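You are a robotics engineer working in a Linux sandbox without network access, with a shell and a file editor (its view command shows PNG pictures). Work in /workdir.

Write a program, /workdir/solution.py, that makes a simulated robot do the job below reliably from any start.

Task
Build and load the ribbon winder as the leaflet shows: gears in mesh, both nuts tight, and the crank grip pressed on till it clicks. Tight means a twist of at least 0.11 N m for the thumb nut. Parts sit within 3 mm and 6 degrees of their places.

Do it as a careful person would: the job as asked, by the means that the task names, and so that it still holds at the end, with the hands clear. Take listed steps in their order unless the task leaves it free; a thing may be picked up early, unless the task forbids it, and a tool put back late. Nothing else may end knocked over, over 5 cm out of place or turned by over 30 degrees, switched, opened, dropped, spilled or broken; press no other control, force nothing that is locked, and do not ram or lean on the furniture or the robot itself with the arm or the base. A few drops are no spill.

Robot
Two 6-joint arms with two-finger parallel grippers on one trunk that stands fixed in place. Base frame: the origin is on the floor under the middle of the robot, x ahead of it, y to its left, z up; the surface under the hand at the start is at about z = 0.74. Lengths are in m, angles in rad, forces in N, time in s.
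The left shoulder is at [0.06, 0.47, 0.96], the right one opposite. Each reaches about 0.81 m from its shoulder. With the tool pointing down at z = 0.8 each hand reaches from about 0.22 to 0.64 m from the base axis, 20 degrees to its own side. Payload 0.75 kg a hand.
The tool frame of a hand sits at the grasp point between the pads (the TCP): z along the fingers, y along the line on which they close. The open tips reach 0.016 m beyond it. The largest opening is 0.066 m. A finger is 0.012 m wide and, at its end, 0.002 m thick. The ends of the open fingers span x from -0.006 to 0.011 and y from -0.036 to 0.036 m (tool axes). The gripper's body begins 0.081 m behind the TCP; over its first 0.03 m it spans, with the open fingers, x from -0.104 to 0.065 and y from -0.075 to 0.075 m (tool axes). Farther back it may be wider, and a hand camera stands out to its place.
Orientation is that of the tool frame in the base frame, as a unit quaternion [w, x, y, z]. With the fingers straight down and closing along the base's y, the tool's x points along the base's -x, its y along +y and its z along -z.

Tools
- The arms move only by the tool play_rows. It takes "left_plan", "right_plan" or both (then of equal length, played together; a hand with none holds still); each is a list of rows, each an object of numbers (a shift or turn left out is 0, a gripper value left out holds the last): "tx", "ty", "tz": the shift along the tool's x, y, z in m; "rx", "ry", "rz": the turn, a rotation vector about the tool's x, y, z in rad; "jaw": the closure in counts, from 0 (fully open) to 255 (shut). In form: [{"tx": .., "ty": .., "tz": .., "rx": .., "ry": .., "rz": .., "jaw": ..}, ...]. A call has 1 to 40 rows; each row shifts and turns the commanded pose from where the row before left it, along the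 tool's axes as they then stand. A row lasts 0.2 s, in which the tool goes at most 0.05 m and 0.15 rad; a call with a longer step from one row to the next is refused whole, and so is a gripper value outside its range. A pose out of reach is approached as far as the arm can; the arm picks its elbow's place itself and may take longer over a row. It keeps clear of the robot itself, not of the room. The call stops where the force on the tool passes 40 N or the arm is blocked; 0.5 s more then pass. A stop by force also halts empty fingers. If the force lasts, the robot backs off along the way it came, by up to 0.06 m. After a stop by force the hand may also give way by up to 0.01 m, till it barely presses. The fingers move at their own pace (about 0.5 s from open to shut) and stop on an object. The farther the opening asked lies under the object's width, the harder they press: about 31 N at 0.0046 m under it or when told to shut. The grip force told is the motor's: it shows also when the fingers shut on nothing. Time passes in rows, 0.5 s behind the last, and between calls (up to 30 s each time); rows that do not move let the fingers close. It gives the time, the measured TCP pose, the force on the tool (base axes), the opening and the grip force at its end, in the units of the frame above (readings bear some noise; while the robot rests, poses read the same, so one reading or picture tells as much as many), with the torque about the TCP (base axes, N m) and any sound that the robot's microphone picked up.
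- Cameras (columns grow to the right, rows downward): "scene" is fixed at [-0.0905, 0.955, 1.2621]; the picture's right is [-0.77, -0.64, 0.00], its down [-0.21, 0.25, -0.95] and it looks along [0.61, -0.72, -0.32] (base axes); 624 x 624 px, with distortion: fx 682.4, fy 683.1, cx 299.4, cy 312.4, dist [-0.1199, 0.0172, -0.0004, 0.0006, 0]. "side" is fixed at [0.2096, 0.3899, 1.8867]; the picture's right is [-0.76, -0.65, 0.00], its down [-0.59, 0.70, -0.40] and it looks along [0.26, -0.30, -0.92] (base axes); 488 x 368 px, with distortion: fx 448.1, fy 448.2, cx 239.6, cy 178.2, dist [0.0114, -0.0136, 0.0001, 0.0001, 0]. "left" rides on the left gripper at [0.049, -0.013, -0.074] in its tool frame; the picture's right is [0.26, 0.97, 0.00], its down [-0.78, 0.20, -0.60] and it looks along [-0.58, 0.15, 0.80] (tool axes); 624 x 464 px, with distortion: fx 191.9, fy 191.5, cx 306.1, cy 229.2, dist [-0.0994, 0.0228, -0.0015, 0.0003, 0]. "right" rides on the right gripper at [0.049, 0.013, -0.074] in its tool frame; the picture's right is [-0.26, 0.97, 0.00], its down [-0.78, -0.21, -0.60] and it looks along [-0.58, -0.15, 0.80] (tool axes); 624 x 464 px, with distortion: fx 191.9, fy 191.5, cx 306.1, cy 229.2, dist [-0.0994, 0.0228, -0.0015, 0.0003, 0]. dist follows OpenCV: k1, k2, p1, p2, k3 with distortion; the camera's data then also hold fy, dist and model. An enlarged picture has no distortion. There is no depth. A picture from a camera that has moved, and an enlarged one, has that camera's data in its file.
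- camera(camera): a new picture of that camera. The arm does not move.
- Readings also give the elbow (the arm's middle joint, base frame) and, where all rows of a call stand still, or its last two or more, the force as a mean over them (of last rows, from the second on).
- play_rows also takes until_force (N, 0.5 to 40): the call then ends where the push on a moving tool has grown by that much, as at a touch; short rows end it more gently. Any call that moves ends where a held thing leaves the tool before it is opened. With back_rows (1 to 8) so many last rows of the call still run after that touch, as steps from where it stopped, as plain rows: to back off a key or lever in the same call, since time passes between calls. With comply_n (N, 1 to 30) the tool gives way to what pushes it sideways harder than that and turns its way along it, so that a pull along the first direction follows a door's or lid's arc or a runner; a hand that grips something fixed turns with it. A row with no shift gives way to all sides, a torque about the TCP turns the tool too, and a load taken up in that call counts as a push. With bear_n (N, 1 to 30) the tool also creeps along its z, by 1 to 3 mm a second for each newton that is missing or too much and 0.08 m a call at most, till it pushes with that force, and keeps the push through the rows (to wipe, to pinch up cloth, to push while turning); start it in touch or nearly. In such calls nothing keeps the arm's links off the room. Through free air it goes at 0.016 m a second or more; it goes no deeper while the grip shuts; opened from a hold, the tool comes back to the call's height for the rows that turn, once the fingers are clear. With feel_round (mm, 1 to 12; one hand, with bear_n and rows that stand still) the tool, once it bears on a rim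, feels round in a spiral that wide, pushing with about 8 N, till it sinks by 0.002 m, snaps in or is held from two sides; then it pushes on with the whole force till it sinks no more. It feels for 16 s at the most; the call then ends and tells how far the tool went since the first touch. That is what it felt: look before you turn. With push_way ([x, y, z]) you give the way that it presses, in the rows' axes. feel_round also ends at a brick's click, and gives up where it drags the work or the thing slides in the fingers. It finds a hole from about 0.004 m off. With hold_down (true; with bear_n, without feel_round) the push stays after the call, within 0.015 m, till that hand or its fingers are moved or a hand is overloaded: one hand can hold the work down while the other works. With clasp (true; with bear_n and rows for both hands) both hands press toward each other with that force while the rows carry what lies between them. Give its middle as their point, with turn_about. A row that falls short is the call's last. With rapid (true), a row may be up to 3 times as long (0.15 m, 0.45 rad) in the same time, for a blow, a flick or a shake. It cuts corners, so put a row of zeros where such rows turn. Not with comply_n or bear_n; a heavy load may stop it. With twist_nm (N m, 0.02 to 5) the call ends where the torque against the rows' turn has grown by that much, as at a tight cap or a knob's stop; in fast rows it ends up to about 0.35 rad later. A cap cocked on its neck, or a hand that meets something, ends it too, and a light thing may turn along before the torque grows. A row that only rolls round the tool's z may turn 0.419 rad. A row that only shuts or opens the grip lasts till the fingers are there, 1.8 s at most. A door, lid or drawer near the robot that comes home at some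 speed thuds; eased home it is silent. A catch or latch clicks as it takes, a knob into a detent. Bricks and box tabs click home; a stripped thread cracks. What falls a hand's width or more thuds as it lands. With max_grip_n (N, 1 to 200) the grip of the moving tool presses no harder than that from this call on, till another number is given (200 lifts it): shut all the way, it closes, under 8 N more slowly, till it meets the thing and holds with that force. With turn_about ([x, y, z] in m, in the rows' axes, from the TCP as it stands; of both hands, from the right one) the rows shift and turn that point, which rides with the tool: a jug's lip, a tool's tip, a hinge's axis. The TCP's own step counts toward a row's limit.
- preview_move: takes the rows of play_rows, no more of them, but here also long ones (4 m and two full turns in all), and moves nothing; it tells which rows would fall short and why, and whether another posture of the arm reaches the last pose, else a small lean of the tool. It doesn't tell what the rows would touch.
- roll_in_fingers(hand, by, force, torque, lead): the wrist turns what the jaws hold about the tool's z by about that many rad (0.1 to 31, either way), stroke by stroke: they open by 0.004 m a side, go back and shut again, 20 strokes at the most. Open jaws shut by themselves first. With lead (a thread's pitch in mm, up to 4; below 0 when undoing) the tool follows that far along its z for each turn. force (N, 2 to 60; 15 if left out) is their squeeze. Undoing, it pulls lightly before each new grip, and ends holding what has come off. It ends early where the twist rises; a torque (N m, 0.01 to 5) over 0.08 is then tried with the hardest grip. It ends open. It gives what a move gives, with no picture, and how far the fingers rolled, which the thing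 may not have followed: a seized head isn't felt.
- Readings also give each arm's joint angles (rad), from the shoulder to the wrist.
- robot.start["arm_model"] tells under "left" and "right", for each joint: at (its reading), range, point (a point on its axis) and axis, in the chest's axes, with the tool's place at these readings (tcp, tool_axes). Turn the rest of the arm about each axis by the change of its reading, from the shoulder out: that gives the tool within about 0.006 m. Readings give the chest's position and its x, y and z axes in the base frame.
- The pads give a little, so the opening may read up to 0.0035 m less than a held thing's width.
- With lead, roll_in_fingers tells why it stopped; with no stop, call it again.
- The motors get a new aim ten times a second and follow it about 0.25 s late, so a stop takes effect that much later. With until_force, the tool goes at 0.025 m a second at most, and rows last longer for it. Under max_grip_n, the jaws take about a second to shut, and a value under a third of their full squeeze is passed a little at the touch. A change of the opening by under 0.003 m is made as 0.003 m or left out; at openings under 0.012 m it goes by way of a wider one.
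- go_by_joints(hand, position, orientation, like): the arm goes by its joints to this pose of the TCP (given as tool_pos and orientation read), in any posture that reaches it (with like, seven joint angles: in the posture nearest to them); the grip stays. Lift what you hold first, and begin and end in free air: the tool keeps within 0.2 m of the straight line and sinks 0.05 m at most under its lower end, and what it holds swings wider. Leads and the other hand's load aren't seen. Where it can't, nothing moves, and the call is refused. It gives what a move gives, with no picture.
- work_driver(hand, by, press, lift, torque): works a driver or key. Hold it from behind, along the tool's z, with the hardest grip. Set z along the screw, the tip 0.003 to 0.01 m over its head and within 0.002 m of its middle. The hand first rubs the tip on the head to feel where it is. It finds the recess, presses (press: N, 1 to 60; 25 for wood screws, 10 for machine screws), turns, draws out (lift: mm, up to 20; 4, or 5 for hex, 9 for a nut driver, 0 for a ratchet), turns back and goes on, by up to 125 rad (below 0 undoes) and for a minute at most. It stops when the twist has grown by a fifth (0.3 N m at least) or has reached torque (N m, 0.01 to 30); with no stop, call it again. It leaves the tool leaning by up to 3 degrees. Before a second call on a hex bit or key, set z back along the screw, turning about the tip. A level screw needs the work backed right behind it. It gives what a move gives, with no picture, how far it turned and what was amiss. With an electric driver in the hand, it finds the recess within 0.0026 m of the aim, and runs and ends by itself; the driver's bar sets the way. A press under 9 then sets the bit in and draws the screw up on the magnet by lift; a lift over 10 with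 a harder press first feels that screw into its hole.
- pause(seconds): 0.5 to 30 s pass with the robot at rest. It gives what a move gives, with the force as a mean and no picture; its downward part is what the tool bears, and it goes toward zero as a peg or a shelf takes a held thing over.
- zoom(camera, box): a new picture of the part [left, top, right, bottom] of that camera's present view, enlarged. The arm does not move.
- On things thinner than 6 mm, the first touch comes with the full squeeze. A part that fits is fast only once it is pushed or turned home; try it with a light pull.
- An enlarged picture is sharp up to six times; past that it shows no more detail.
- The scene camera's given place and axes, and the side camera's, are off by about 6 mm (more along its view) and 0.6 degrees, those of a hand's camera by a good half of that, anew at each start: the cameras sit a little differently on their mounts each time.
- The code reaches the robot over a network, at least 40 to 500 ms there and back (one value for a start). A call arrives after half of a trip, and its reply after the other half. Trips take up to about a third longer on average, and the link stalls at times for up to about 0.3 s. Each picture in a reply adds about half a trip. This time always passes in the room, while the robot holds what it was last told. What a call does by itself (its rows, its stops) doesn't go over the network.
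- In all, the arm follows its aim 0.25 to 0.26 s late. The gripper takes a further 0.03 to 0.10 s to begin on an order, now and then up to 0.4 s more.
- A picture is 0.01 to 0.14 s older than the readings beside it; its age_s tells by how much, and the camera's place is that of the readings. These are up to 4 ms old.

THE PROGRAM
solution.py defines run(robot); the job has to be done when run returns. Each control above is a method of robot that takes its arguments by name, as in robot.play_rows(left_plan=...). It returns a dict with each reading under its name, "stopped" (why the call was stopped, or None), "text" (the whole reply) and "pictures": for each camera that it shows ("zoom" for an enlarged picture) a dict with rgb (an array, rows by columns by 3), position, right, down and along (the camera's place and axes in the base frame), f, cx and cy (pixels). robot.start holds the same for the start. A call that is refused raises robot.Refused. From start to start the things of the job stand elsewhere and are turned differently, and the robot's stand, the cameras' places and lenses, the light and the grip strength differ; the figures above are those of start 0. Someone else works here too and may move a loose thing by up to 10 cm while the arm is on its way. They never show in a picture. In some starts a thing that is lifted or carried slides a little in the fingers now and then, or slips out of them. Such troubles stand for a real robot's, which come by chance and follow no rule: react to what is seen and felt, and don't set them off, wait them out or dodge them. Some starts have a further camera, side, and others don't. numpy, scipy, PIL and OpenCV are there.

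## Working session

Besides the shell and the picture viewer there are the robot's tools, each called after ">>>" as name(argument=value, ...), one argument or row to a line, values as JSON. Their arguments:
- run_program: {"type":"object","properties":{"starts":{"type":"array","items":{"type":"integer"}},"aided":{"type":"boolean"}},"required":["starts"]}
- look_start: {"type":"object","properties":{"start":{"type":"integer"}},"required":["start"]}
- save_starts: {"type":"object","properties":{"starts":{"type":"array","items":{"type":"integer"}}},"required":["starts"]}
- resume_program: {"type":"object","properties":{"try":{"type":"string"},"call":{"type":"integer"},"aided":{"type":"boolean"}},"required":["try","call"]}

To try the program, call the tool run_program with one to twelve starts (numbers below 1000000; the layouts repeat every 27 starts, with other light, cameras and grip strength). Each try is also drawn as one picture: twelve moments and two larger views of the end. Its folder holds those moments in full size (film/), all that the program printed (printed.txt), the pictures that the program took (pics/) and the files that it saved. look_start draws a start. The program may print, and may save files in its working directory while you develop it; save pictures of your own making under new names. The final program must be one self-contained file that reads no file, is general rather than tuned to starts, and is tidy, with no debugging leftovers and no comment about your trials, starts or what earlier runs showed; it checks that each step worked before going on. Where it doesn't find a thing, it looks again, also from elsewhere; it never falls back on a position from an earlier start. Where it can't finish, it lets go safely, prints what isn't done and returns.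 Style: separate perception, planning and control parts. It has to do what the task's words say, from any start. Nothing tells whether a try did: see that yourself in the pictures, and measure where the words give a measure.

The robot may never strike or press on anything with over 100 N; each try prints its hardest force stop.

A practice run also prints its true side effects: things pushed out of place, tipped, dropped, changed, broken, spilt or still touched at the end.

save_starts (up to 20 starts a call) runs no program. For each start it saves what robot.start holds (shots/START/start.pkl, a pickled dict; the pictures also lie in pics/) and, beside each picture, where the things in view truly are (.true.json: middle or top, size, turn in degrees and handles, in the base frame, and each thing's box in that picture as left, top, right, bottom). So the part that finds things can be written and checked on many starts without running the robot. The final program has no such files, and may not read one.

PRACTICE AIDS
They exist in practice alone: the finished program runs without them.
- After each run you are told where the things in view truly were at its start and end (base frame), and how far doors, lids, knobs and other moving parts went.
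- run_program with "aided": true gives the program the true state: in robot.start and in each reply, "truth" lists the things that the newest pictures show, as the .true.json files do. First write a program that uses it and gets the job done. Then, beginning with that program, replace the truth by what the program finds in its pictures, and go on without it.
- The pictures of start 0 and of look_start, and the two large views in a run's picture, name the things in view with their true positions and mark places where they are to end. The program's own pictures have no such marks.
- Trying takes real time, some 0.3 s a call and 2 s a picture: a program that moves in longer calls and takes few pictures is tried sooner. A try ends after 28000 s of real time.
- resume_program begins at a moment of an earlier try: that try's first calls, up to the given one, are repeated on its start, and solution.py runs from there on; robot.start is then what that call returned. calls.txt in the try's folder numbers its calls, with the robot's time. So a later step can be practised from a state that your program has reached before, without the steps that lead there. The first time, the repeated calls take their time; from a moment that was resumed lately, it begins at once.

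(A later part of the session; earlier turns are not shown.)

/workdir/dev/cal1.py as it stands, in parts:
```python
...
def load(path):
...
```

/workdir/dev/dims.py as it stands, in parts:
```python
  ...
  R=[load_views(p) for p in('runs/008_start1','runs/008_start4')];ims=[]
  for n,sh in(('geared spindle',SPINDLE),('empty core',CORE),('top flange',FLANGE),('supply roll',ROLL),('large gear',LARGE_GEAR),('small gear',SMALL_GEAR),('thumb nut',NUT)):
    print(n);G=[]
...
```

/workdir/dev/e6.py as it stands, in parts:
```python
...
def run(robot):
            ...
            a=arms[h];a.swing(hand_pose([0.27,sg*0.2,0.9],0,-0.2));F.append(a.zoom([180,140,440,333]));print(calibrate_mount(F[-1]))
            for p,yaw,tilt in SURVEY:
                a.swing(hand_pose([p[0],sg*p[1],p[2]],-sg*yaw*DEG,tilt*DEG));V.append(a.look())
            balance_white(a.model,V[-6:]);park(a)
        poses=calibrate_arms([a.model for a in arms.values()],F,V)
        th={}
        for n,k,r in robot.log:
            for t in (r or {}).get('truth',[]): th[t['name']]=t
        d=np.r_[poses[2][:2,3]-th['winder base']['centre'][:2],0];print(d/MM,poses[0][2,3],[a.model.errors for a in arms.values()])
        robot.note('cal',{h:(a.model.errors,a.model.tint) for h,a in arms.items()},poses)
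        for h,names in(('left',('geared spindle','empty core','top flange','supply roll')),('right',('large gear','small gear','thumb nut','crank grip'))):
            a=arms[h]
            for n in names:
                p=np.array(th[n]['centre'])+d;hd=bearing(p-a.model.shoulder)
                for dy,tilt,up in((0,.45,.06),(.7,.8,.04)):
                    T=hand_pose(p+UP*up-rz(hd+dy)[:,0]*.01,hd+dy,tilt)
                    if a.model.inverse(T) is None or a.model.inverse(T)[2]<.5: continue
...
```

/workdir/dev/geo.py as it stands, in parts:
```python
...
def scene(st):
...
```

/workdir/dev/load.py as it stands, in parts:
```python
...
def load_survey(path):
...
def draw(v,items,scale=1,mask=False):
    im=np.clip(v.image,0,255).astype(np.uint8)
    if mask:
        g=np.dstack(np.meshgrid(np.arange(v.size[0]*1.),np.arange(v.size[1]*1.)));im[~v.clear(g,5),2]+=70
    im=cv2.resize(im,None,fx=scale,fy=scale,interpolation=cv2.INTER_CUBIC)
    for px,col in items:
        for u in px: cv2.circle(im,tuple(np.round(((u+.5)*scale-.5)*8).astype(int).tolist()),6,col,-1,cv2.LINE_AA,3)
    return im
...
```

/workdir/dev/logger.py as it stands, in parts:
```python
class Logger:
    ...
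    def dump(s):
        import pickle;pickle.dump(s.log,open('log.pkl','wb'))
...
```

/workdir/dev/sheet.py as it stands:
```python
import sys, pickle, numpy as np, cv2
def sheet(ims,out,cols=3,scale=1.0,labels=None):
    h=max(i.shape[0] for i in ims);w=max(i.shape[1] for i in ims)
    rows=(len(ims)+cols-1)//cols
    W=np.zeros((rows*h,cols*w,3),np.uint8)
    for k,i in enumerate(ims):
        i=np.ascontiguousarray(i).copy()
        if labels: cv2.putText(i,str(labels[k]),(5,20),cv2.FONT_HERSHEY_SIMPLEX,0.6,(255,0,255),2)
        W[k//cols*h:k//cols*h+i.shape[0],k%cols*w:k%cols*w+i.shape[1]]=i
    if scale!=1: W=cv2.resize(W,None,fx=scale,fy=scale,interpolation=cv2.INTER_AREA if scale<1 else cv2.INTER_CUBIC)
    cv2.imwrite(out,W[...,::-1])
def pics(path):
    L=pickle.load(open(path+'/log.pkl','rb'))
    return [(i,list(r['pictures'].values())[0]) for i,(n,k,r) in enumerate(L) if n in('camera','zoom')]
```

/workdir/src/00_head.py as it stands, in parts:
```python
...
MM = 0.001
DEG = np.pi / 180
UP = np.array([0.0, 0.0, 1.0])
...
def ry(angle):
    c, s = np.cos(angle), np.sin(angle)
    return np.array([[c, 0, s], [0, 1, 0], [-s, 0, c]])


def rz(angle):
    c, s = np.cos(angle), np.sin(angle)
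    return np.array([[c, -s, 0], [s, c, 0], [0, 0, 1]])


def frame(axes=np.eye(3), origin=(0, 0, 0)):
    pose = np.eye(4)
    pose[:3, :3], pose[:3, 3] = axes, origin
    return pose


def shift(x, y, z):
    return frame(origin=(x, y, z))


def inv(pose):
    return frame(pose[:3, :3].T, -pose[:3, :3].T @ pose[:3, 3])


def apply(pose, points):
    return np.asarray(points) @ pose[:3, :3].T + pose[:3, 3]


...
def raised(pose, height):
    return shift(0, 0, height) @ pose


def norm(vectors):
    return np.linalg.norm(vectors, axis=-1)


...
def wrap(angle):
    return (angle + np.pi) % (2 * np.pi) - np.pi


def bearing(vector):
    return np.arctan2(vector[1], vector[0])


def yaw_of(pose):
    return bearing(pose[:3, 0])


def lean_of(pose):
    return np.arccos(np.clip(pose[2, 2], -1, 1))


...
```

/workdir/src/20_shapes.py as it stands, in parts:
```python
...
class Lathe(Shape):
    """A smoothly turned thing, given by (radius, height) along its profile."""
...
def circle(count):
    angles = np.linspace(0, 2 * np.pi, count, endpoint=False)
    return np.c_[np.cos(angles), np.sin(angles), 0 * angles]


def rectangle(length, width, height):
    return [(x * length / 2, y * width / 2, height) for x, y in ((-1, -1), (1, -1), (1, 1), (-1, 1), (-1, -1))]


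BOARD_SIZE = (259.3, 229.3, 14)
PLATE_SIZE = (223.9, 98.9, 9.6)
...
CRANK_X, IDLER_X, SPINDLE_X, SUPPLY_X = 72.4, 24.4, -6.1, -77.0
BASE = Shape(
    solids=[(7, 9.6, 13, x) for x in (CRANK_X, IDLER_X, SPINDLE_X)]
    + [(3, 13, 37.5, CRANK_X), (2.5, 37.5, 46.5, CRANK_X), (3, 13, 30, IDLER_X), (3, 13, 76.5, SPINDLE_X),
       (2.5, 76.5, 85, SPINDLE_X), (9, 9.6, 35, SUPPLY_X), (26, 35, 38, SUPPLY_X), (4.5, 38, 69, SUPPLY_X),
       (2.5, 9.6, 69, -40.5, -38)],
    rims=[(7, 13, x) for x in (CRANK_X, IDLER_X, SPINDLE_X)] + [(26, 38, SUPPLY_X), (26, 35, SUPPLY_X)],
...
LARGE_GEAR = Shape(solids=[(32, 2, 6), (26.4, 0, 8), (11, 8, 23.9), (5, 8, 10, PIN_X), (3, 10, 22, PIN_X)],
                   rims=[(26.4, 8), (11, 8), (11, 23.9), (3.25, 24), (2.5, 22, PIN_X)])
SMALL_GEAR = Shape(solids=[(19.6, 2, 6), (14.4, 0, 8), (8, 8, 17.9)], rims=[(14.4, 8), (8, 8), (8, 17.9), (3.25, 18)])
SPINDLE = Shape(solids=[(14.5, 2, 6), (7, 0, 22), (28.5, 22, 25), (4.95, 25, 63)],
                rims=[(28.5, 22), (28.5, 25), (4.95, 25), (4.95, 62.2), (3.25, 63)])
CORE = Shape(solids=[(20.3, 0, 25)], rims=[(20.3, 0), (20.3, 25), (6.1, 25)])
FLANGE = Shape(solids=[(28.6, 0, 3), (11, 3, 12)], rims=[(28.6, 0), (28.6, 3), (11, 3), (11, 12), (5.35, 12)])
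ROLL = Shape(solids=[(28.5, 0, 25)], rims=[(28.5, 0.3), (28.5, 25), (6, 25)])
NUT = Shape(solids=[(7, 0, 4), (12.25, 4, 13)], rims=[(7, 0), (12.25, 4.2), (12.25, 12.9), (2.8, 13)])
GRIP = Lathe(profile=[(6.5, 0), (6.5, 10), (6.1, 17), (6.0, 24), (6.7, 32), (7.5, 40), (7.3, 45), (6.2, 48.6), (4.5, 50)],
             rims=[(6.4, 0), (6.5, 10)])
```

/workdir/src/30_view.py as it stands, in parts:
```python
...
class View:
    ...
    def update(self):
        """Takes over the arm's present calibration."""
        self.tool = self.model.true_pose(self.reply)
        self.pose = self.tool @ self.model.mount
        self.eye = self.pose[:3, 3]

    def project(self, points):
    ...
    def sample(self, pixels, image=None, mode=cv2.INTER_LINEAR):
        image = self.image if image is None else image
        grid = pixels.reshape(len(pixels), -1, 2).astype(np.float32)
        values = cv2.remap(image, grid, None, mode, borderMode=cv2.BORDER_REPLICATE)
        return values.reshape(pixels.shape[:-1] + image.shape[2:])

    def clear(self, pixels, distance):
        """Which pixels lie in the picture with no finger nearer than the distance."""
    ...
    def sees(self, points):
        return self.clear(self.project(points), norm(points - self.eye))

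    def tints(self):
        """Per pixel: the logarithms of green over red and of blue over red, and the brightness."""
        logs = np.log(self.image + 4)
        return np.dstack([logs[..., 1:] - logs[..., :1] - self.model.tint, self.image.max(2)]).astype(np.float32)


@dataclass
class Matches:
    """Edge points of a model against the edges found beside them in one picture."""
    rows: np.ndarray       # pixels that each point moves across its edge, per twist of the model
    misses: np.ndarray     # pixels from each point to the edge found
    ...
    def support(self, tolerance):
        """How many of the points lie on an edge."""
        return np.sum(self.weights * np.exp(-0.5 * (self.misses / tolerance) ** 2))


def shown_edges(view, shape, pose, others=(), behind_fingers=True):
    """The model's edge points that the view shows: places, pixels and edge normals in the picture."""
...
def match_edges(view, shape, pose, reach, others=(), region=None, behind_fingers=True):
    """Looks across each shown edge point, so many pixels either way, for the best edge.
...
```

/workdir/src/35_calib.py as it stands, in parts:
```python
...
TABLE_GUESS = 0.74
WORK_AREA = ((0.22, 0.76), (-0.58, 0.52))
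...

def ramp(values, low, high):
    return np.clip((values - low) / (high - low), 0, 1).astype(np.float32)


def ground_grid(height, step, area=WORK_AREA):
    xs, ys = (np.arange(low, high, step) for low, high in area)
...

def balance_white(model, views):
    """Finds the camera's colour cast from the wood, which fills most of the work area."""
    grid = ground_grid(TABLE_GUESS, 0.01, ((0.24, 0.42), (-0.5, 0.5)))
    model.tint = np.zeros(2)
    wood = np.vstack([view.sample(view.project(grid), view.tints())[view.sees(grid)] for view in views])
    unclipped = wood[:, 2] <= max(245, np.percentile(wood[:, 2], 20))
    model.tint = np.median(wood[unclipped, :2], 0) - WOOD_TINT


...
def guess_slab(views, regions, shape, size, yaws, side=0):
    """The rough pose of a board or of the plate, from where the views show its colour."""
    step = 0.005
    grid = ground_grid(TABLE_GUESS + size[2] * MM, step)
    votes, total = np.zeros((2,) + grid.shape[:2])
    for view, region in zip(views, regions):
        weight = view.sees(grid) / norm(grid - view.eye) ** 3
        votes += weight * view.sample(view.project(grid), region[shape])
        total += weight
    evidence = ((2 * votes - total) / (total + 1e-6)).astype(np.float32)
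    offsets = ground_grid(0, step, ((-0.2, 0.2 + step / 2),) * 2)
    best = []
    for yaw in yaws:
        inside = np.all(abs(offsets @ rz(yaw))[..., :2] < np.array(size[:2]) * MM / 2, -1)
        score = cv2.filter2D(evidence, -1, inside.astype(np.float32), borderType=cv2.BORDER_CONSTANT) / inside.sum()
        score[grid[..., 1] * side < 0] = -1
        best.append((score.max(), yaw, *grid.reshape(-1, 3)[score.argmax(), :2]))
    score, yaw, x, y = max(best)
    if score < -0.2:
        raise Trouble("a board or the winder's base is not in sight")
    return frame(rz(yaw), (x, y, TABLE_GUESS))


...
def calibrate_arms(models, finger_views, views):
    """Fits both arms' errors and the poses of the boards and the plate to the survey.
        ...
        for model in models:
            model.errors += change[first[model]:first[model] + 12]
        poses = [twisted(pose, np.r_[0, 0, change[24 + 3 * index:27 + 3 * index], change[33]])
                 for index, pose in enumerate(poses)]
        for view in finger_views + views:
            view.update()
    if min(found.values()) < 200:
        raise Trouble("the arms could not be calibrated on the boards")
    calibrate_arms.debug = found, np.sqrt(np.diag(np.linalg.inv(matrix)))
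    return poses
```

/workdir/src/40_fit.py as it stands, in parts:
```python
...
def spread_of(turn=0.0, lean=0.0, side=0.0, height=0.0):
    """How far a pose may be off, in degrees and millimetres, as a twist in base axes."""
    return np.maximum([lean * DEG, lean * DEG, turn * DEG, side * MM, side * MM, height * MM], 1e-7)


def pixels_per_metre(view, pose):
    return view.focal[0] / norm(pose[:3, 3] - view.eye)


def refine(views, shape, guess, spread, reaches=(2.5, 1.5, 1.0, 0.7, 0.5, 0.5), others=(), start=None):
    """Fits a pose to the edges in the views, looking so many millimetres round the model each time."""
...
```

View /tmp/a.png

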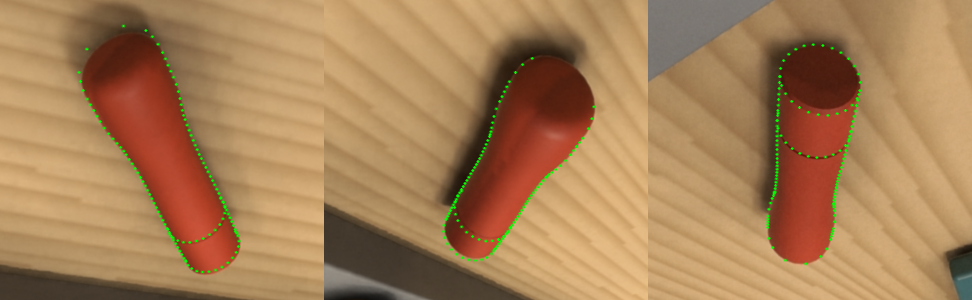

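```bash
cd /workdir; python - <<'E'
s=open('src/20_shapes.py').read()
a=s.index('GRIP = Lathe')
s=s[:a]+'''GRIP = Lathe(profile=[(6.45, 0), (6.45, 10), (6.25, 17), (6, 24), (6.3, 32), (7.4, 40), (7.35, 45), (6.2, 48.4), (4.2, 49.8)],
             rims=[(6.3, 0), (6.45, 10), (4.2, 49.8)])


@dataclass(eq=False)
class Part:
    """A loose part of the kit and its place on the base. Sizes in millimetres."""
    name: str
    shape: Shape
    colour: str
    blob: tuple        # radius of its patch of colour, and the patch's height over the ground
    pinch: tuple       # width and height at which the fingers take it
    post: tuple        # the x of its post on the base, the post's top and the part's seat
    pose: np.ndarray = None
    mounted: bool = False

    @property
    def middle(self):
        return UP * self.shape.solids[:, 2].max() / 2

    @property
    def centre(self):
        return apply(self.pose, self.middle)

    @property
    def radius(self):
        return norm(self.shape.skin - self.middle).max()


def make_kit():
    """The parts in the leaflet's order."""
    return [Part("large gear", LARGE_GEAR, "white", (28, 9), (22, 16), (CRANK_X, 46.5, 13)),
            Part("small gear", SMALL_GEAR, "yellow", (17, 9), (16, 13), (IDLER_X, 30, 13)),
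            Part("geared spindle", SPINDLE, "black", (27, 24), (10, 46), (SPINDLE_X, 85, 13)),
            Part("empty core", CORE, "white", (19, 24), (40.6, 14), (SPINDLE_X, 85, 38)),
            Part("top flange", FLANGE, "blue", (27, 4), (22, 8), (SPINDLE_X, 85, 63)),
            Part("spindle nut", NUT, "yellow", (11, 9), (24.5, 7.5), (SPINDLE_X, 85, 76.5)),
            Part("crank nut", NUT, "yellow", (11, 9), (24.5, 7.5), (CRANK_X, 46.5, 37.5)),
            Part("crank grip", GRIP, "red", (12, 8), (14, 36), (CRANK_X, 35, 23)),
            Part("supply roll", ROLL, "red", (28, 22), (57, 14), (SUPPLY_X, 69, 38))]
'''
open('src/20_shapes.py','w').write(s)
E
cat > src/25_scene.py <<'E'

MAP_AREA = ((0.0, 0.92), (-0.8, 0.8))
MAP_STEP = 1.5 * MM
MAP_CORNER = np.array(MAP_AREA)[:, 0]


def ground_grid(height, step, area):
    xs, ys = (np.arange(low, high, step) for low, high in area)
    return np.dstack([*np.meshgrid(xs, ys, indexing="ij"), np.full((len(xs), len(ys)), height)])


def disc(radius, step):
    return cv2.getStructuringElement(cv2.MORPH_ELLIPSE, (2 * round(radius / step) + 1,) * 2)


class Relief:
    """The height of what stands on the table, at each place."""

    def __init__(self, table):
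        self.heights = np.full(np.int32(np.ptp(MAP_AREA, axis=1) / MAP_STEP), table, np.float32)

    def cells(self, points):
        cells = np.clip(np.rint((points[..., :2] - MAP_CORNER) / MAP_STEP), 0, np.array(self.heights.shape) - 1)
        return cells[..., 0].astype(int), cells[..., 1].astype(int)

    def add_slab(self, pose, size):
        corners = apply(pose, np.array(rectangle(*size)[:4]) * MM)
        cv2.fillConvexPoly(self.heights, np.int32(self.cells(corners))[::-1].T.copy(), float(corners[:, 2].mean()))

    def add_points(self, points):
        np.maximum.at(self.heights, self.cells(points), points[:, 2])

    def under(self, points):
        return self.heights[self.cells(points)]

    def resting(self, shape, pose):
        """The pose, let down or lifted till the shape rests on the relief."""
        points = apply(pose, shape.skin)
        return raised(pose, np.percentile(self.under(points) - points[:, 2], 99))


class Scene:
    """What is known of the things on the table."""

    def __init__(self, boards, base):
        self.boards, self.base = boards, base
        self.table = boards[0][2, 3]
        self.parts = make_kit()

    def bodies(self, without=()):
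        """Shape and pose of the base and of each part whose place is known."""
        return [(BASE, self.base)] + [(part.shape, part.pose) for part in self.parts
                                      if part.pose is not None and part not in without]

    def ground(self):
        relief = Relief(self.table)
        relief.add_slab(self.base, PLATE_SIZE)
        for board in self.boards:
            relief.add_slab(board, BOARD_SIZE)
        return relief

    def relief(self, without=()):
        relief = self.ground()
        for shape, pose in self.bodies(without):
            relief.add_points(apply(pose, shape.skin))
        return relief

    def move_base(self, pose):
        for part in self.parts:
            if part.mounted:
                part.pose = pose @ inv(self.base) @ part.pose
        self.base = pose
E
python - <<'E'
s=open('/workdir/src/35_calib.py').read()
a=s.index('def ramp');b=s.index('def balance_white')
s=s[:a]+s[b:]
s=s.replace("ground_grid(TABLE_GUESS + size[2] * MM, step)","ground_grid(TABLE_GUESS + size[2] * MM, step, WORK_AREA)")
s=s.replace("    calibrate_arms.debug = found, np.sqrt(np.diag(np.linalg.inv(matrix)))\n","")
open('/workdir/src/35_calib.py','w').write(s)
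s=open('/workdir/src/00_head.py').read()
s=s.replace('def bearing(','''def ramp(values, low, high):
    return np.clip((values - low) / (high - low), 0, 1).astype(np.float32)


def bearing(''')
open('/workdir/src/00_head.py','w').write(s)
s=open('/workdir/src/30_view.py').read()
s=s.replace('''

@dataclass
class Matches''','''
    def paint(self, colour):
        """A picture of how much each pixel has of a part's colour."""
        green, blue, bright = self.tints().transpose(2, 0, 1)
        return {"red": lambda: ramp(green, -0.5, -0.8),
                "yellow": lambda: ramp(green - blue, 0.45, 0.9) * ramp(green, -0.6, -0.45),
                "blue": lambda: ramp(blue - green, 0.2, 0.4) * ramp(blue, 0.4, 0.7),
                "white": lambda: 2 * np.log(self.image[..., 2] + 20),
                "black": lambda: -np.log(bright + 10)}[colour]()

    def uncovered(self, bodies):
        """A picture that is zero where the bodies show, and one elsewhere."""
        mask = np.ones(self.image.shape[:2], np.float32)
        for shape, pose in bodies:
            for radius, bottom, top, x, y in shape.solids:
                rims = np.vstack([circle(16) * (radius + 1.5 * MM) + [x, y, z] for z in (bottom, top + MM)])
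                if (apply(inv(self.pose) @ pose, rims)[:, 2] > 0).all():
                    cv2.fillConvexPoly(mask, cv2.convexHull(np.int32(self.project(apply(pose, rims)))), 0)
        return mask

    @functools.cached_property
    def gradients(self):
        soft = cv2.GaussianBlur(np.sqrt(self.image), (0, 0), np.clip(self.focal[0] / 400, 0.6, 2.5))
        return [cv2.Sobel(soft, cv2.CV_32F, *order, scale=np.clip(self.focal[0] / 400, 1, 2.5))
                for order in ((1, 0), (0, 1))]


@dataclass
class Matches''')
open('/workdir/src/30_view.py','w').write(s)
E
cat >> src/40_fit.py <<'E'

def edge_count(views, shape, pose, others=()):
    """How many of the model's edge points lie on edges, and how many should."""
    found = shown = 0
    for view in views:
        pixels = max(0.6, 0.25 * MM * pixels_per_metre(view, pose))
        matches = match_edges(view, shape, pose, 3 * pixels, others)
        found, shown = found + matches.support(pixels), shown + len(matches.misses)
    return found, shown


def slide(views, shape, pose, radius, others=(), step=MM):
    """The pose moved over the table to where the most edges agree with it, and that agreement."""
    offsets = ground_grid(0, step, ((-radius, radius + step / 2),) * 2).reshape(-1, 3)
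    merit = np.zeros(len(offsets))
    for view in views:
        points, _, normals = shown_edges(view, shape, pose, others)
        if len(points):
            pixels = view.project(points + offsets[:, None])
            across = sum(view.sample(pixels, gradient) * normal[:, None]
                         for gradient, normal in zip(view.gradients, normals.T))
            merit += (np.minimum(norm(across) / 3, 1) - 0.35).sum(1)
    return shift(*offsets[merit.argmax()]) @ pose, merit.max()


def colour_spots(views, scene, part, count):
    """The likeliest places of a part's colour that no known thing accounts for, each with its strength."""
    step, (radius, height) = 0.003, np.array(part.blob) * MM
    grid = ground_grid(0, step, WORK_AREA)
    grid[..., 2] = scene.ground().under(grid) + height
    total, weights = np.zeros((2,) + grid.shape[:2], np.float32)
    for view in views:
        pixels, distance, paint = view.project(grid), norm(grid - view.eye), view.paint(part.colour)
        weight = view.clear(pixels, distance) * view.sample(pixels, view.uncovered(scene.bodies([part])))
        weight = weight * (view.eye[2] - grid[..., 2]).clip(0) ** 2 / distance ** 4
        total += weight * view.sample(pixels, paint)
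        weights += weight
    seen = weights > 0.5
    mean = np.where(seen, total / (weights + 1e-9), np.inf).astype(np.float32)
    around = cv2.morphologyEx(mean, cv2.MORPH_OPEN, disc(radius + 0.015, step))
    kernel = disc(radius, step).astype(np.float32)
    strength = cv2.filter2D(np.where(seen, mean, 0) - np.where(seen, around, 0), -1, kernel / kernel.sum())
    spots = []
    for _ in range(count):
        best = np.unravel_index(strength.argmax(), strength.shape)
        spots.append((grid[best], strength[best]))
        strength[norm(grid[..., :2] - grid[best][:2]) < 1.5 * radius + 0.005] = 0
    return spots


def nearest_views(views, point, count):
    shown = [view for view in views if view.sees(point[None])[0]]
    return sorted(shown, key=lambda view: norm(point - view.eye) / view.focal[0])[:count]


def attitudes(leans, spacing):
    """Turns of a part that lean its axis by each of the angles to all sides; all in degrees."""
    return [rz(yaw) @ ry(lean * DEG) for lean in leans
            for yaw in np.linspace(0, 2 * np.pi, max(1, round(360 * np.sin(lean * DEG) / spacing)), endpoint=False)]


def usual_attitudes(part):
    if part.shape is GRIP:
        return attitudes([0, 89], 12)
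    return [rz(yaw * DEG) for yaw in range(0, 360, 15 if part.shape is LARGE_GEAR else 360)]


def fit_part(views, scene, part, centre, radius, turns, loose=False):
    """The best resting pose of the part near the centre, and the share of its edges that are seen."""
    ground = scene.ground()
    others = [body for body in scene.bodies([part]) if norm(body[1][:3, 3] - centre) < 0.2]
    guesses = [ground.resting(part.shape, frame(turn, centre - turn @ part.middle)) for turn in turns]
    slid = sorted((slide(views, part.shape, guess, radius, others, max(MM, radius / 8)) for guess in guesses),
                  key=lambda result: -result[1])
    fits = []
    for guess, _ in slid[:8 if loose else 3]:
        guess = ground.resting(part.shape, guess)
        spread = spread_of(15, 15, 4, 4) if loose else spread_of(10, 2 if part.shape is GRIP else 0.3, 4, 1.5)
        pose = refine(views, part.shape, guess, spread, others=others)
        found, shown = edge_count(views, part.shape, pose, others)
        fits.append((found - 0.35 * shown, found / (shown + 10), pose))
    _, share, pose = max(fits, key=lambda fit: fit[0])
    return pose, share
E
cat > dev/t.py <<'E'
from load import *
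D=pickle.load(open('dev/cal007.pkl','rb'))
for k in (0,1,2,3,4,5,7,8,9,10):
    M,V,F,th=load_survey('runs/007_start%d'%k);poses=D[k][1]
    for h in M: M[h].errors,M[h].tint=D[k][0][h]
    for v in V: v.update()
    t0=time.time();c=[edge_count(V,BASE,poses[2]@frame(rz(a)))[0] for a in(0,np.pi)]
    sc=Scene(poses[:2],poses[2]@frame(rz(np.pi*np.argmax(c))));d=sc.base[:2,3]-th['winder base'][0]['centre'][:2]
    print(k,np.round(c),round(wrap(yaw_of(sc.base)-th['winder base'][0]['yaw']*DEG)/DEG,1))
    for i in(8,4,2,0,3,1,7,5,6):
        p=sc.parts[i];R=[]
        for c,s in colour_spots(V,sc,p,3):
            vs=nearest_views(V,c,3)
            T,sh=fit_part(vs,sc,p,c,.008,usual_attitudes(p)) if s>.03 else (None,0)
            R.append((s,sh,T))
        s,sh,p.pose=max(R,key=lambda r:min(r[0],.5)+r[1])
        e=min(norm(p.centre[:2]-d-t['centre'][:2]) for t in th['thumb nut' if 'nut' in p.name else p.name])
        print('  %s %s e%.0f'%(p.name[:7],' '.join('%.2f/%.2f'%r[:2] for r in R[:2]),e/MM),end=';')
    print(' t%.0f'%(time.time()-t0))
E
python dev/t.py
```

```text
0 [2227. 1276.] -0.2
  supply  0.38/0.67 0.19/0.08 e1;  top fla 0.86/0.64 0.08/0.09 e1;  geared  0.85/0.28 0.79/0.34 e0;  large g 0.95/0.20 0.84/0.08 e287;  empty c 1.07/0.62 1.05/0.23 e1;  small g 0.63/0.60 0.31/0.44 e1;  crank g 0.42/0.77 0.35/0.61 e1;  spindle 0.64/0.81 0.15/0.56 e1;  crank n 0.15/0.56 0.02/0.00 e1; t12
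1 [1375. 2233.] 0.2
  supply  0.41/0.78 0.18/0.17 e3;  top fla 0.95/0.68 0.12/0.07 e2;  geared  0.89/0.72 0.83/0.33 e1;  large g 0.98/0.21 0.86/0.23 e1;  empty c 1.26/0.68 1.13/0.28 e1;  small g 0.80/0.75 0.37/0.34 e2;  crank g 0.48/0.56 0.45/0.80 e3;  spindle 0.73/0.74 0.67/0.66 e2;  crank n 0.67/0.66 0.06/0.23 e2; t12
2 [1380. 2353.] -0.7
  supply  0.38/0.72 0.24/0.18 e5;  top fla 0.94/0.62 0.10/0.11 e4;  geared  0.87/0.67 0.32/0.13 e3;  large g 1.23/0.13 0.93/0.07 e172;  empty c 1.14/0.67 0.96/0.13 e4;  small g 0.58/0.70 0.39/0.30 e3;  crank g 0.64/0.33 0.41/0.34 e1;  spindle 0.75/0.78 0.74/0.66 e3;  crank n 0.74/0.66 0.10/0.27 e5; t13
3 [1390. 2248.] 0.4
  supply  0.41/0.71 0.19/0.24 e0;  top fla 0.92/0.65 0.11/0.08 e0;  geared  0.83/0.66 0.74/0.29 e0;  large g 0.97/0.20 0.88/0.06 e395;  empty c 1.18/0.70 1.10/0.26 e0;  small g 0.75/0.70 0.40/0.42 e1;  crank g 0.46/0.63 0.43/0.62 e6;  spindle 0.76/0.74 0.34/0.73 e1;  crank n 0.34/0.73 0.04/0.17 e1; t11
4 [2056. 1219.] 1.0
  supply  0.38/0.72 0.20/0.21 e1;  top fla 0.94/0.66 0.09/0.06 e3;  geared  0.92/0.29 0.90/0.35 e422;  large g 0.87/0.20 0.84/0.65 e4;  empty c 1.19/0.65 1.19/0.23 e1;  small g 0.77/0.73 0.42/0.31 e4;  crank g 0.55/0.77 0.50/0.68 e2;  spindle 0.77/0.78 0.72/0.70 e4;  crank n 0.72/0.70 0.23/0.26 e3; t11
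5 [1516. 2358.] 0.1
  supply  0.42/0.82 0.19/0.10 e2;  top fla 0.92/0.71 0.10/0.07 e2;  geared  0.88/0.26 0.86/0.31 e2;  large g 0.99/0.07 0.94/0.20 e335;  empty c 1.15/0.31 1.11/0.25 e271;  small g 0.63/0.62 0.34/0.30 e1;  crank g 0.45/0.84 0.35/0.67 e1;  spindle 0.70/0.70 0.31/0.70 e1;  crank n 0.31/0.70 0.04/0.17 e0; t12
7 [1301. 2176.] -0.6
  supply  0.42/0.83 0.20/0.05 e5;  top fla 0.93/0.68 0.12/0.08 e5;  geared  0.87/0.73 0.83/0.28 e3;  large g 1.00/0.24 0.86/0.31 e358;  empty c 1.12/0.28 1.10/0.74 e3;  small g 0.64/0.65 0.33/0.21 e4;  crank g 0.48/0.65 0.42/0.48 e3;  spindle 0.64/0.75 0.36/0.34 e4;  crank n 0.36/0.34 0.10/0.27 e9; t14
8 [1256. 2122.] 0.6
  supply  0.40/0.67 0.18/0.13 e1;  top fla 0.92/0.67 0.11/0.07 e1;  geared  0.88/0.67 0.86/0.34 e1;  large g 1.49/0.10 0.81/0.17 e344;  empty c 1.11/0.70 1.09/0.29 e0;  small g 0.76/0.68 0.49/0.29 e2;  crank g 0.52/0.78 0.45/0.61 e2;  spindle 0.83/0.74 0.65/0.70 e2;  crank n 0.65/0.70 0.06/0.23 e2; t11
9 [1420. 2164.] 0.7
  supply  0.41/0.70 0.21/0.18 e4;  top fla 0.93/0.66 0.11/0.12 e4;  geared  0.89/0.33 0.87/0.37 e3;  large g 1.08/0.20 0.94/0.25 e399;  empty c 1.25/0.68 1.21/0.27 e2;  small g 0.80/0.74 0.40/0.40 e5;  crank g 0.49/0.56 0.45/0.52 e9;  spindle 0.77/0.83 0.45/0.61 e4;  crank n 0.45/0.61 0.07/0.20 e2; t11
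10 [2184. 1339.] -0.6
  supply  0.40/0.78 0.18/0.06 e1;  top fla 0.92/0.60 0.11/0.10 e1;  geared  0.91/0.69 0.75/0.27 e1;  large g 1.02/0.21 0.82/0.10 e303;  empty c 1.31/0.66 1.09/0.24 e0;  small g 0.75/0.63 0.32/0.24 e1;  crank g 0.43/0.80 0.35/0.70 e0;  spindle 0.63/0.66 0.62/0.33 e0;  crank n 0.62/0.33 0.06/0.22 e3; t12
```

```bash
cd /workdir; python - <<'E'
s=open('src/40_fit.py').read()
a=s.index("    seen = weights > 0.5");b=s.index("    spots = []")
s=s[:a]+'''    seen = np.float32(weights > 0.5)
    mean = seen * total / (weights + 1e-9)
    inner, outer = (disc(size, step).astype(np.float32) for size in (radius, 0.006))
    around = cv2.filter2D(mean, -1, outer) / (cv2.filter2D(seen, -1, outer) + 1e-3)
    around[cv2.filter2D(seen, -1, outer) < 3] = np.nan
    ring = [np.roll(around, cell, (0, 1)) for cell in np.rint(circle(12)[:, :2] * (radius + 0.012) / step).astype(int)]
    level = np.sort(np.nan_to_num(ring, nan=-9), 0)[-4]
    cover = cv2.filter2D(seen, -1, inner)
    strength = (cv2.filter2D(mean, -1, inner) - level * cover) / inner.sum() * (level > -9) * (cover > 0.5 * inner.sum())
'''+s[b:]
open('src/40_fit.py','w').write(s)
E
cat > dev/t2.py <<'E'
from load import *
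D=pickle.load(open('dev/cal007.pkl','rb'));ims=[]
for k in (0,4):
    M,V,F,th=load_survey('runs/007_start%d'%k);poses=D[k][1]
    for h in M: M[h].errors,M[h].tint=D[k][0][h]
    for v in V: v.update()
    sc=Scene(poses[:2],poses[2]@frame(rz(np.pi*np.argmax([edge_count(V,BASE,poses[2]@frame(rz(a)))[0] for a in(0,np.pi)]))))
    for i in(2,0):
        p=sc.parts[i];S=colour_spots(V,sc,p,3);print([(c.round(3),round(float(s),2)) for c,s in S],th[p.name][0]['centre'])
        c=S[0][0];vs=nearest_views(V,c,3);T,sh=fit_part(vs,sc,p,c,.008,usual_attitudes(p));print(sh,T[:3,3]/MM)
        for v in vs:
            u=np.int32(v.project(c[None])[0]*4);im=draw(v,[(shown_edges(v,p.shape,T)[1],(0,255,0))],4);ims.append(im[max(0,u[1]-130):u[1]+130,max(0,u[0]-130):u[0]+130])
sheet(ims,'/tmp/a.png',6)
E
python dev/t2.py
```

```text
[(array([ 0.76, -0.07,  0.76]), 0.79), (array([ 0.76, -0.16,  0.76]), 0.73), (array([0.75, 0.01, 0.76]), 0.63)] [0.575, 0.229, 0.785]
0.2795299519308006 [756.   -72.16 737.26]
[(array([0.74, 0.08, 0.75]), 0.52), (array([0.76, 0.04, 0.75]), 0.35), (array([0.45, 0.37, 0.76]), 0.31)] [0.601, -0.212, 0.766]
0.23068995815672386 [751.8   85.26 737.53]
[(array([ 0.75, -0.06,  0.76]), 0.82), (array([ 0.75, -0.14,  0.76]), 0.81), (array([0.75, 0.05, 0.76]), 0.69)] [0.568, 0.232, 0.785]
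0.29383317800653963 [747.05 -54.59 740.57]
[(array([0.75, 0.11, 0.75]), 0.61), (array([0.73, 0.06, 0.75]), 0.46), (array([0.74, 0.21, 0.75]), 0.44)] [0.611, -0.187, 0.766]
0.25983413683003204 [756.5  114.52 738.88]
```

View /tmp/a.png

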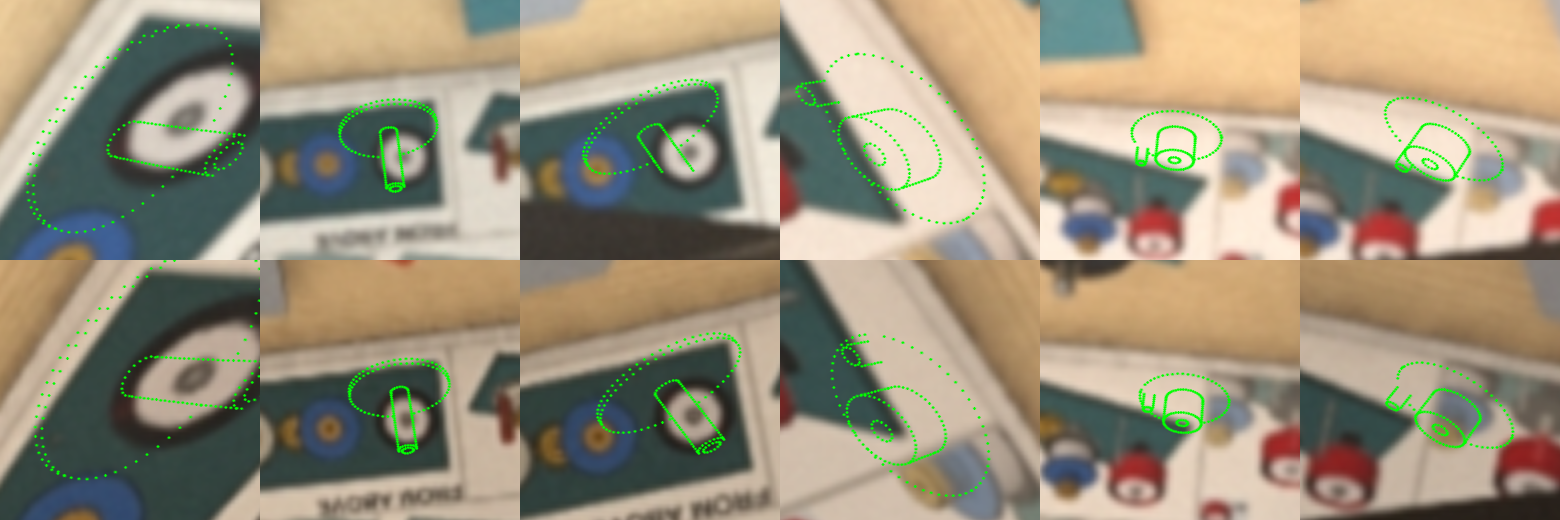

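```bash
cd /workdir; python - <<'E'
s=open('src/40_fit.py').read()
s=s.replace("""    spots = []
    for _ in range(count):""","""    strength[grid[..., 0] > scene.far_edge] = 0
    spots = []
    for _ in range(count):""")
s=s.replace("    grid = ground_grid(0, step, WORK_AREA)\n","    grid = ground_grid(0, step, SEARCH_AREA)\n")
open('src/40_fit.py','w').write(s)
s=open('src/25_scene.py').read()
s=s.replace("        self.parts = make_kit()","        self.far_edge = max(board[0, 3] for board in boards) + BOARD_SIZE[0] * MM / 2 + 0.005\n        self.parts = make_kit()")
s=s.replace("MAP_STEP =","SEARCH_AREA = ((0.17, 0.8), (-0.62, 0.58))\nMAP_STEP =")
open('src/25_scene.py','w').write(s)
E
python dev/t.py
```

```text
0 [2227. 1276.] -0.2
  supply  0.34/0.67 0.28/0.21 e1;  top fla 0.85/0.64 0.10/0.07 e1;  geared  1.06/0.13 0.87/0.12 e699;  large g 0.29/0.58 0.22/0.10 e1;  empty c 0.61/0.62 0.27/0.24 e1;  small g 0.63/0.60 0.31/0.44 e1;  crank g 0.42/0.77 0.34/0.57 e1;  spindle 0.64/0.81 0.15/0.57 e1;  crank n 0.15/0.57 0.03/0.00 e1; t12
1 [1375. 2233.] 0.2
  supply  0.34/0.78 0.34/0.18 e3;  top fla 0.96/0.68 0.10/0.08 e2;  geared  0.91/0.11 0.88/0.15 e449;  large g 0.32/0.68 0.25/0.14 e1;  empty c 0.66/0.68 0.27/0.17 e1;  small g 0.79/0.75 0.37/0.34 e2;  crank g 0.47/0.67 0.44/0.75 e2;  spindle 0.74/0.74 0.66/0.66 e2;  crank n 0.66/0.66 0.07/0.20 e2; t14
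2 [1380. 2353.] -0.7
  supply  0.31/0.72 0.23/0.18 e5;  top fla 0.93/0.62 0.11/0.11 e4;  geared  0.81/0.11 0.57/0.64 e2;  large g 0.42/0.09 0.34/0.63 e3;  empty c 0.70/0.67 0.26/0.13 e4;  small g 0.69/0.70 0.40/0.29 e3;  crank g 0.63/0.32 0.48/0.39 e9;  spindle 0.76/0.78 0.75/0.66 e3;  crank n 0.75/0.66 0.10/0.25 e5; t14
3 [1390. 2248.] 0.4
  supply  0.34/0.71 0.20/0.24 e0;  top fla 0.92/0.65 0.11/0.07 e0;  geared  0.96/0.12 0.85/0.14 e483;  large g 0.34/0.06 0.31/0.61 e0;  empty c 0.68/0.76 0.25/0.14 e1;  small g 0.74/0.70 0.39/0.42 e1;  crank g 0.47/0.87 0.44/0.51 e1;  spindle 0.75/0.74 0.34/0.73 e1;  crank n 0.34/0.73 0.06/0.20 e1; t12
4 [2056. 1219.] 1.0
  supply  0.54/0.26 0.31/0.72 e1;  top fla 0.93/0.66 0.10/0.10 e3;  geared  0.89/0.11 0.80/0.10 e697;  large g 0.32/0.65 0.22/0.10 e3;  empty c 0.86/0.65 0.19/0.07 e1;  small g 0.77/0.73 0.43/0.31 e4;  crank g 0.54/0.76 0.51/0.68 e3;  spindle 0.77/0.78 0.71/0.70 e4;  crank n 0.71/0.70 0.22/0.24 e3; t10
5 [1516. 2358.] 0.1
  supply  0.35/0.82 0.18/0.10 e2;  top fla 0.92/0.71 0.11/0.11 e2;  geared  1.10/0.08 0.98/0.11 e441;  large g 0.42/0.09 0.27/0.53 e0;  empty c 0.51/0.79 0.33/0.23 e2;  small g 0.63/0.62 0.35/0.30 e1;  crank g 0.46/0.84 0.37/0.67 e1;  spindle 0.69/0.70 0.30/0.70 e1;  crank n 0.30/0.70 0.03/0.00 e0; t11
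7 [1301. 2176.] -0.6
  supply  0.33/0.83 0.26/0.17 e5;  top fla 0.94/0.68 0.10/0.12 e5;  geared  1.02/0.13 0.93/0.12 e408;  large g 0.45/0.18 0.29/0.58 e4;  empty c 0.63/0.74 0.20/0.16 e3;  small g 0.65/0.65 0.33/0.21 e4;  crank g 0.48/0.55 0.43/0.50 e2;  spindle 0.65/0.75 0.37/0.34 e4;  crank n 0.37/0.34 0.07/0.27 e9; t11
8 [1256. 2122.] 0.6
  supply  0.34/0.67 0.18/0.13 e1;  top fla 0.93/0.68 0.10/0.05 e1;  geared  0.75/0.11 0.63/0.10 e1;  large g 0.34/0.65 0.33/0.06 e1;  empty c 0.69/0.70 0.27/0.06 e0;  small g 0.77/0.68 0.49/0.29 e2;  crank g 0.52/0.78 0.44/0.78 e2;  spindle 0.80/0.74 0.65/0.70 e2;  crank n 0.65/0.70 0.07/0.15 e2; t12
9 [1420. 2164.] 0.7
  supply  0.47/0.17 0.35/0.70 e4;  top fla 0.93/0.66 0.11/0.09 e4;  geared  0.87/0.16 0.87/0.11 e616;  large g 0.34/0.13 0.31/0.69 e3;  empty c 0.81/0.68 0.27/0.29 e2;  small g 0.80/0.74 0.40/0.40 e5;  crank g 0.49/0.67 0.42/0.63 e9;  spindle 0.77/0.83 0.46/0.61 e4;  crank n 0.46/0.61 0.06/0.24 e2; t10
10 [2184. 1339.] -0.6
  supply  0.35/0.78 0.31/0.18 e1;  top fla 0.92/0.60 0.11/0.07 e1;  geared  1.07/0.15 0.96/0.14 e444;  large g 0.31/0.62 0.27/0.09 e1;  empty c 0.69/0.66 0.30/0.16 e0;  small g 0.75/0.63 0.32/0.24 e1;  crank g 0.37/0.70 0.03/0.49 e1;  spindle 0.63/0.63 0.63/0.33 e1;  crank n 0.63/0.33 0.05/0.17 e3; t10
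```

```bash
cd /workdir; cat > dev/t2.py <<'E'
from load import *
D=pickle.load(open('dev/cal007.pkl','rb'));ims=[]
for k in (0,1,4,5,9):
    M,V,F,th=load_survey('runs/007_start%d'%k);poses=D[k][1]
    for h in M: M[h].errors,M[h].tint=D[k][0][h]
    for v in V: v.update()
    sc=Scene(poses[:2],poses[2]@frame(rz(np.pi*np.argmax([edge_count(V,BASE,poses[2]@frame(rz(a)))[0] for a in(0,np.pi)]))))
    for i in(8,2,0): print(k,i,[(*np.int32(c[:2]*1000).tolist(),round(float(s),2)) for c,s in colour_spots(V,sc,sc.parts[i],5)])
    g=ground_grid(sc.table,.003,((.1,.85),(-.75,.75)));S=0;W=0
    for v in V:
        w=v.sees(g)/norm(g-v.eye)**4;S=S+v.sample(v.project(g))*w[...,None];W=W+w
    ims.append((S/(W[...,None]+1e-9))[::-1,::-1].astype(np.uint8))
sheet(ims,'/tmp/a.png',3)
E
python dev/t2.py
```

```text
0 8 [(494, 319, 0.34), (221, -620, 0.28), (479, 274, 0.17), (386, -277, 0.16), (173, -620, 0.14)]
0 2 [(176, -343, 1.06), (176, 319, 0.87), (176, -226, 0.86), (185, -298, 0.86), (179, 250, 0.84)]
0 0 [(449, 370, 0.31), (602, -211, 0.29), (449, 283, 0.24), (518, 250, 0.24), (662, -331, 0.22)]
1 8 [(530, 325, 0.34), (203, -614, 0.34), (380, -268, 0.18), (515, 280, 0.14), (545, 370, 0.11)]
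1 2 [(173, 268, 0.91), (179, 331, 0.88), (179, 220, 0.8), (176, -211, 0.77), (176, -262, 0.74)]
1 0 [(611, -208, 0.32), (656, -334, 0.24), (545, 247, 0.23), (521, -70, 0.16), (605, 136, 0.13)]
4 8 [(218, -620, 0.54), (530, 343, 0.31), (170, -620, 0.2), (626, -70, 0.2), (515, 298, 0.16)]
4 2 [(179, -334, 0.89), (179, -253, 0.8), (179, -382, 0.75), (176, 289, 0.67), (470, -620, 0.61)]
4 0 [(611, -181, 0.32), (635, 202, 0.22), (503, 250, 0.21), (446, 199, 0.2), (596, -37, 0.13)]
5 8 [(491, 244, 0.35), (476, 199, 0.18), (407, -169, 0.17), (506, 289, 0.12), (530, 217, 0.1)]
5 2 [(176, 304, 1.1), (173, 193, 0.98), (179, 256, 0.95), (176, 352, 0.91), (173, -286, 0.66)]
5 0 [(611, -304, 0.27), (449, 106, 0.22), (209, -602, 0.22), (209, 133, 0.21), (455, 280, 0.19)]
9 8 [(221, -620, 0.47), (482, 349, 0.35), (584, -373, 0.22), (173, -620, 0.21), (467, 304, 0.16)]
9 2 [(176, -223, 0.87), (179, -391, 0.87), (179, -343, 0.83), (179, -295, 0.78), (176, -439, 0.77)]
9 0 [(551, -184, 0.31), (437, 382, 0.24), (638, -331, 0.21), (443, 202, 0.18), (437, 292, 0.17)]
```

View /tmp/a.png

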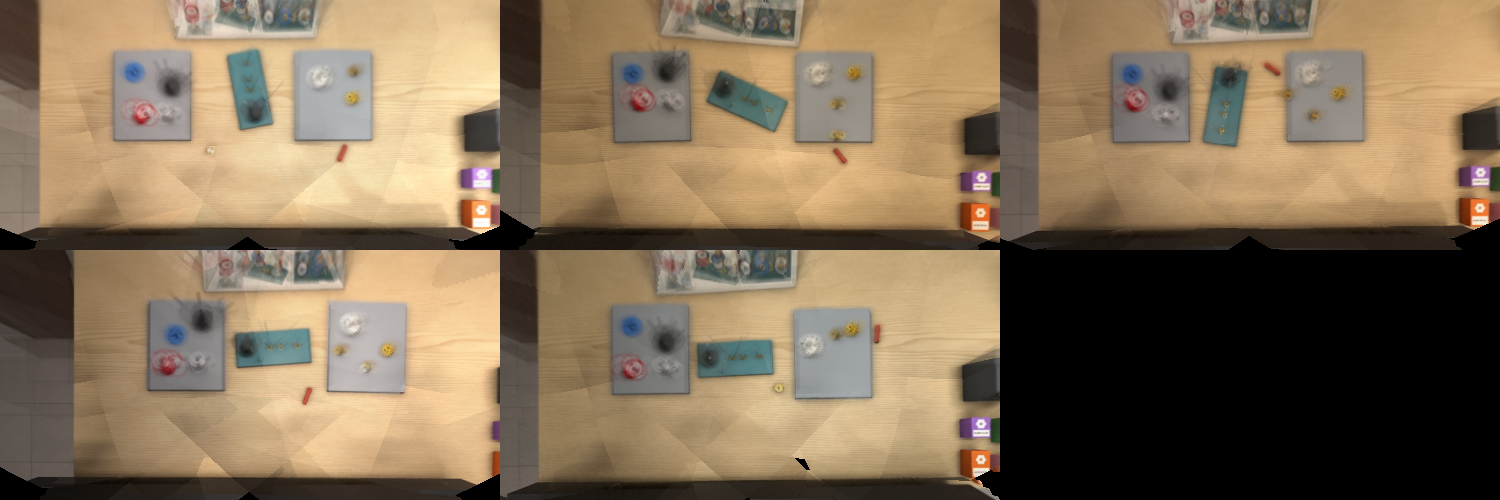

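```bash
cd /workdir; python - <<'E'
s=open('src/25_scene.py').read()
s=s.replace("        self.far_edge = max(board[0, 3] for board in boards) + BOARD_SIZE[0] * MM / 2 + 0.005\n","")
s=s.replace('''    def bodies(self''','''    def holds(self, points):
        """Which points lie in the kit's part of the table, short of the leaflet and the other goods."""
        xs, ys = np.array([board[:2, 3] for board in self.boards]).T
        return ((points[..., 0] > NEAR_EDGE + 0.02) & (points[..., 0] < xs.max() + 0.135)
                & (points[..., 1] > ys.min() - 0.27) & (points[..., 1] < ys.max() + 0.25))

    def bodies(self''')
s=s.replace("MAP_STEP =","NEAR_EDGE = 0.19\nMAP_STEP =",1)
open('src/25_scene.py','w').write(s)
s=open('src/40_fit.py').read()
s=s.replace("strength[grid[..., 0] > scene.far_edge] = 0","strength *= scene.holds(grid)")
s=s.replace("others, max(MM, radius / 8))","others, max(MM, radius / 5))")
s+='''

def find_part(views, scene, part):
    """Searches the views for a part; gives its rough pose, or None."""
    best = (0.55, None)
    for spot, strength in colour_spots(views, scene, part, 4):
        near = nearest_views(views, spot, 3)
        if near and strength > 0.04:
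            pose, share = fit_part(near, scene, part, spot, 0.008, usual_attitudes(part))
            best = max(best, (min(strength, 0.35) + share, pose), key=lambda found: found[0])
            if share > 0.55:
                break
    return best[1]


def read_scene(views, boards, plate):
    """The scene with the base turned the right way and with each part that the views show."""
    turned = (plate @ frame(rz(yaw)) for yaw in (0, np.pi))
    scene = Scene(boards, max(turned, key=lambda pose: edge_count(views, BASE, pose)[0]))
    for part in sorted(scene.parts, key=lambda part: -part.blob[0]):
        part.pose = find_part(views, scene, part)
    return scene
'''
open('src/40_fit.py','w').write(s)
E
cat > dev/t.py <<'E'
from load import *
D=pickle.load(open('dev/cal007.pkl','rb'));S={}
for k in (0,1,2,3,4,5,7,8,9,10):
    M,V,F,th=load_survey('runs/007_start%d'%k);poses=D[k][1]
    for h in M: M[h].errors,M[h].tint=D[k][0][h]
    for v in V: v.update()
    t0=time.time();sc=read_scene(V,poses[:2],poses[2]);d=sc.base[:2,3]-th['winder base'][0]['centre'][:2]
    print(k,[None if p.pose is None else round(min(norm(p.centre[:2]-d-t['centre'][:2]) for t in th['thumb nut' if 'nut' in p.name else p.name])/MM) for p in sc.parts],'t%.0f'%(time.time()-t0),'grip',round(bearing(sc.parts[7].pose[:3,2])/DEG),round(lean_of(sc.parts[7].pose)/DEG),{a:b for a,b in th['crank grip'][0].items() if a in('yaw','tilt','axis')})
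    S[k]=(poses,sc.base,[p.pose for p in sc.parts])
pickle.dump(S,open('dev/scenes007.pkl','wb'))
E
python dev/t.py
```

```text
0 [1, 1, 1, 1, 1, 1, 1, 1, 1] t8 grip 157 90 {'yaw': -113.0, 'tilt': 89}
1 [1, 2, 1, 1, 2, 2, 2, 2, 3] t7 grip -141 89 {'yaw': -176.0, 'tilt': 89}
2 [3, 4, 2, 4, 4, 3, 5, 9, 5] t10 grip -71 90 {'yaw': 97.0, 'tilt': 110}
3 [0, 1, 1, 0, 0, 1, 0, 1, 0] t8 grip -2 89 {'yaw': 83.0, 'tilt': 89}
4 [3, 4, 1, 1, 3, 4, 3, 3, 1] t8 grip 55 88 {'yaw': 152.0, 'tilt': 89}
5 [0, 1, 2, 2, 2, 0, 0, 1, 2] t9 grip -21 89 {'yaw': -119.0, 'tilt': 89}
7 [4, 4, 3, 3, 5, 4, 5, 2, 5] t9 grip -95 89 {'yaw': 177.0, 'tilt': 89}
8 [1, 2, 1, 0, 1, 2, 2, 2, 1] t9 grip 59 89 {'yaw': 158.0, 'tilt': 88}
9 [3, 5, 3, 2, 4, 4, 2, 9, 4] t8 grip -4 92 {'yaw': -92.0, 'tilt': 89}
10 [1, 1, 1, 0, 1, 1, 1, 1, 1] t8 grip -152 90 {'yaw': 121.0, 'tilt': 89}
```

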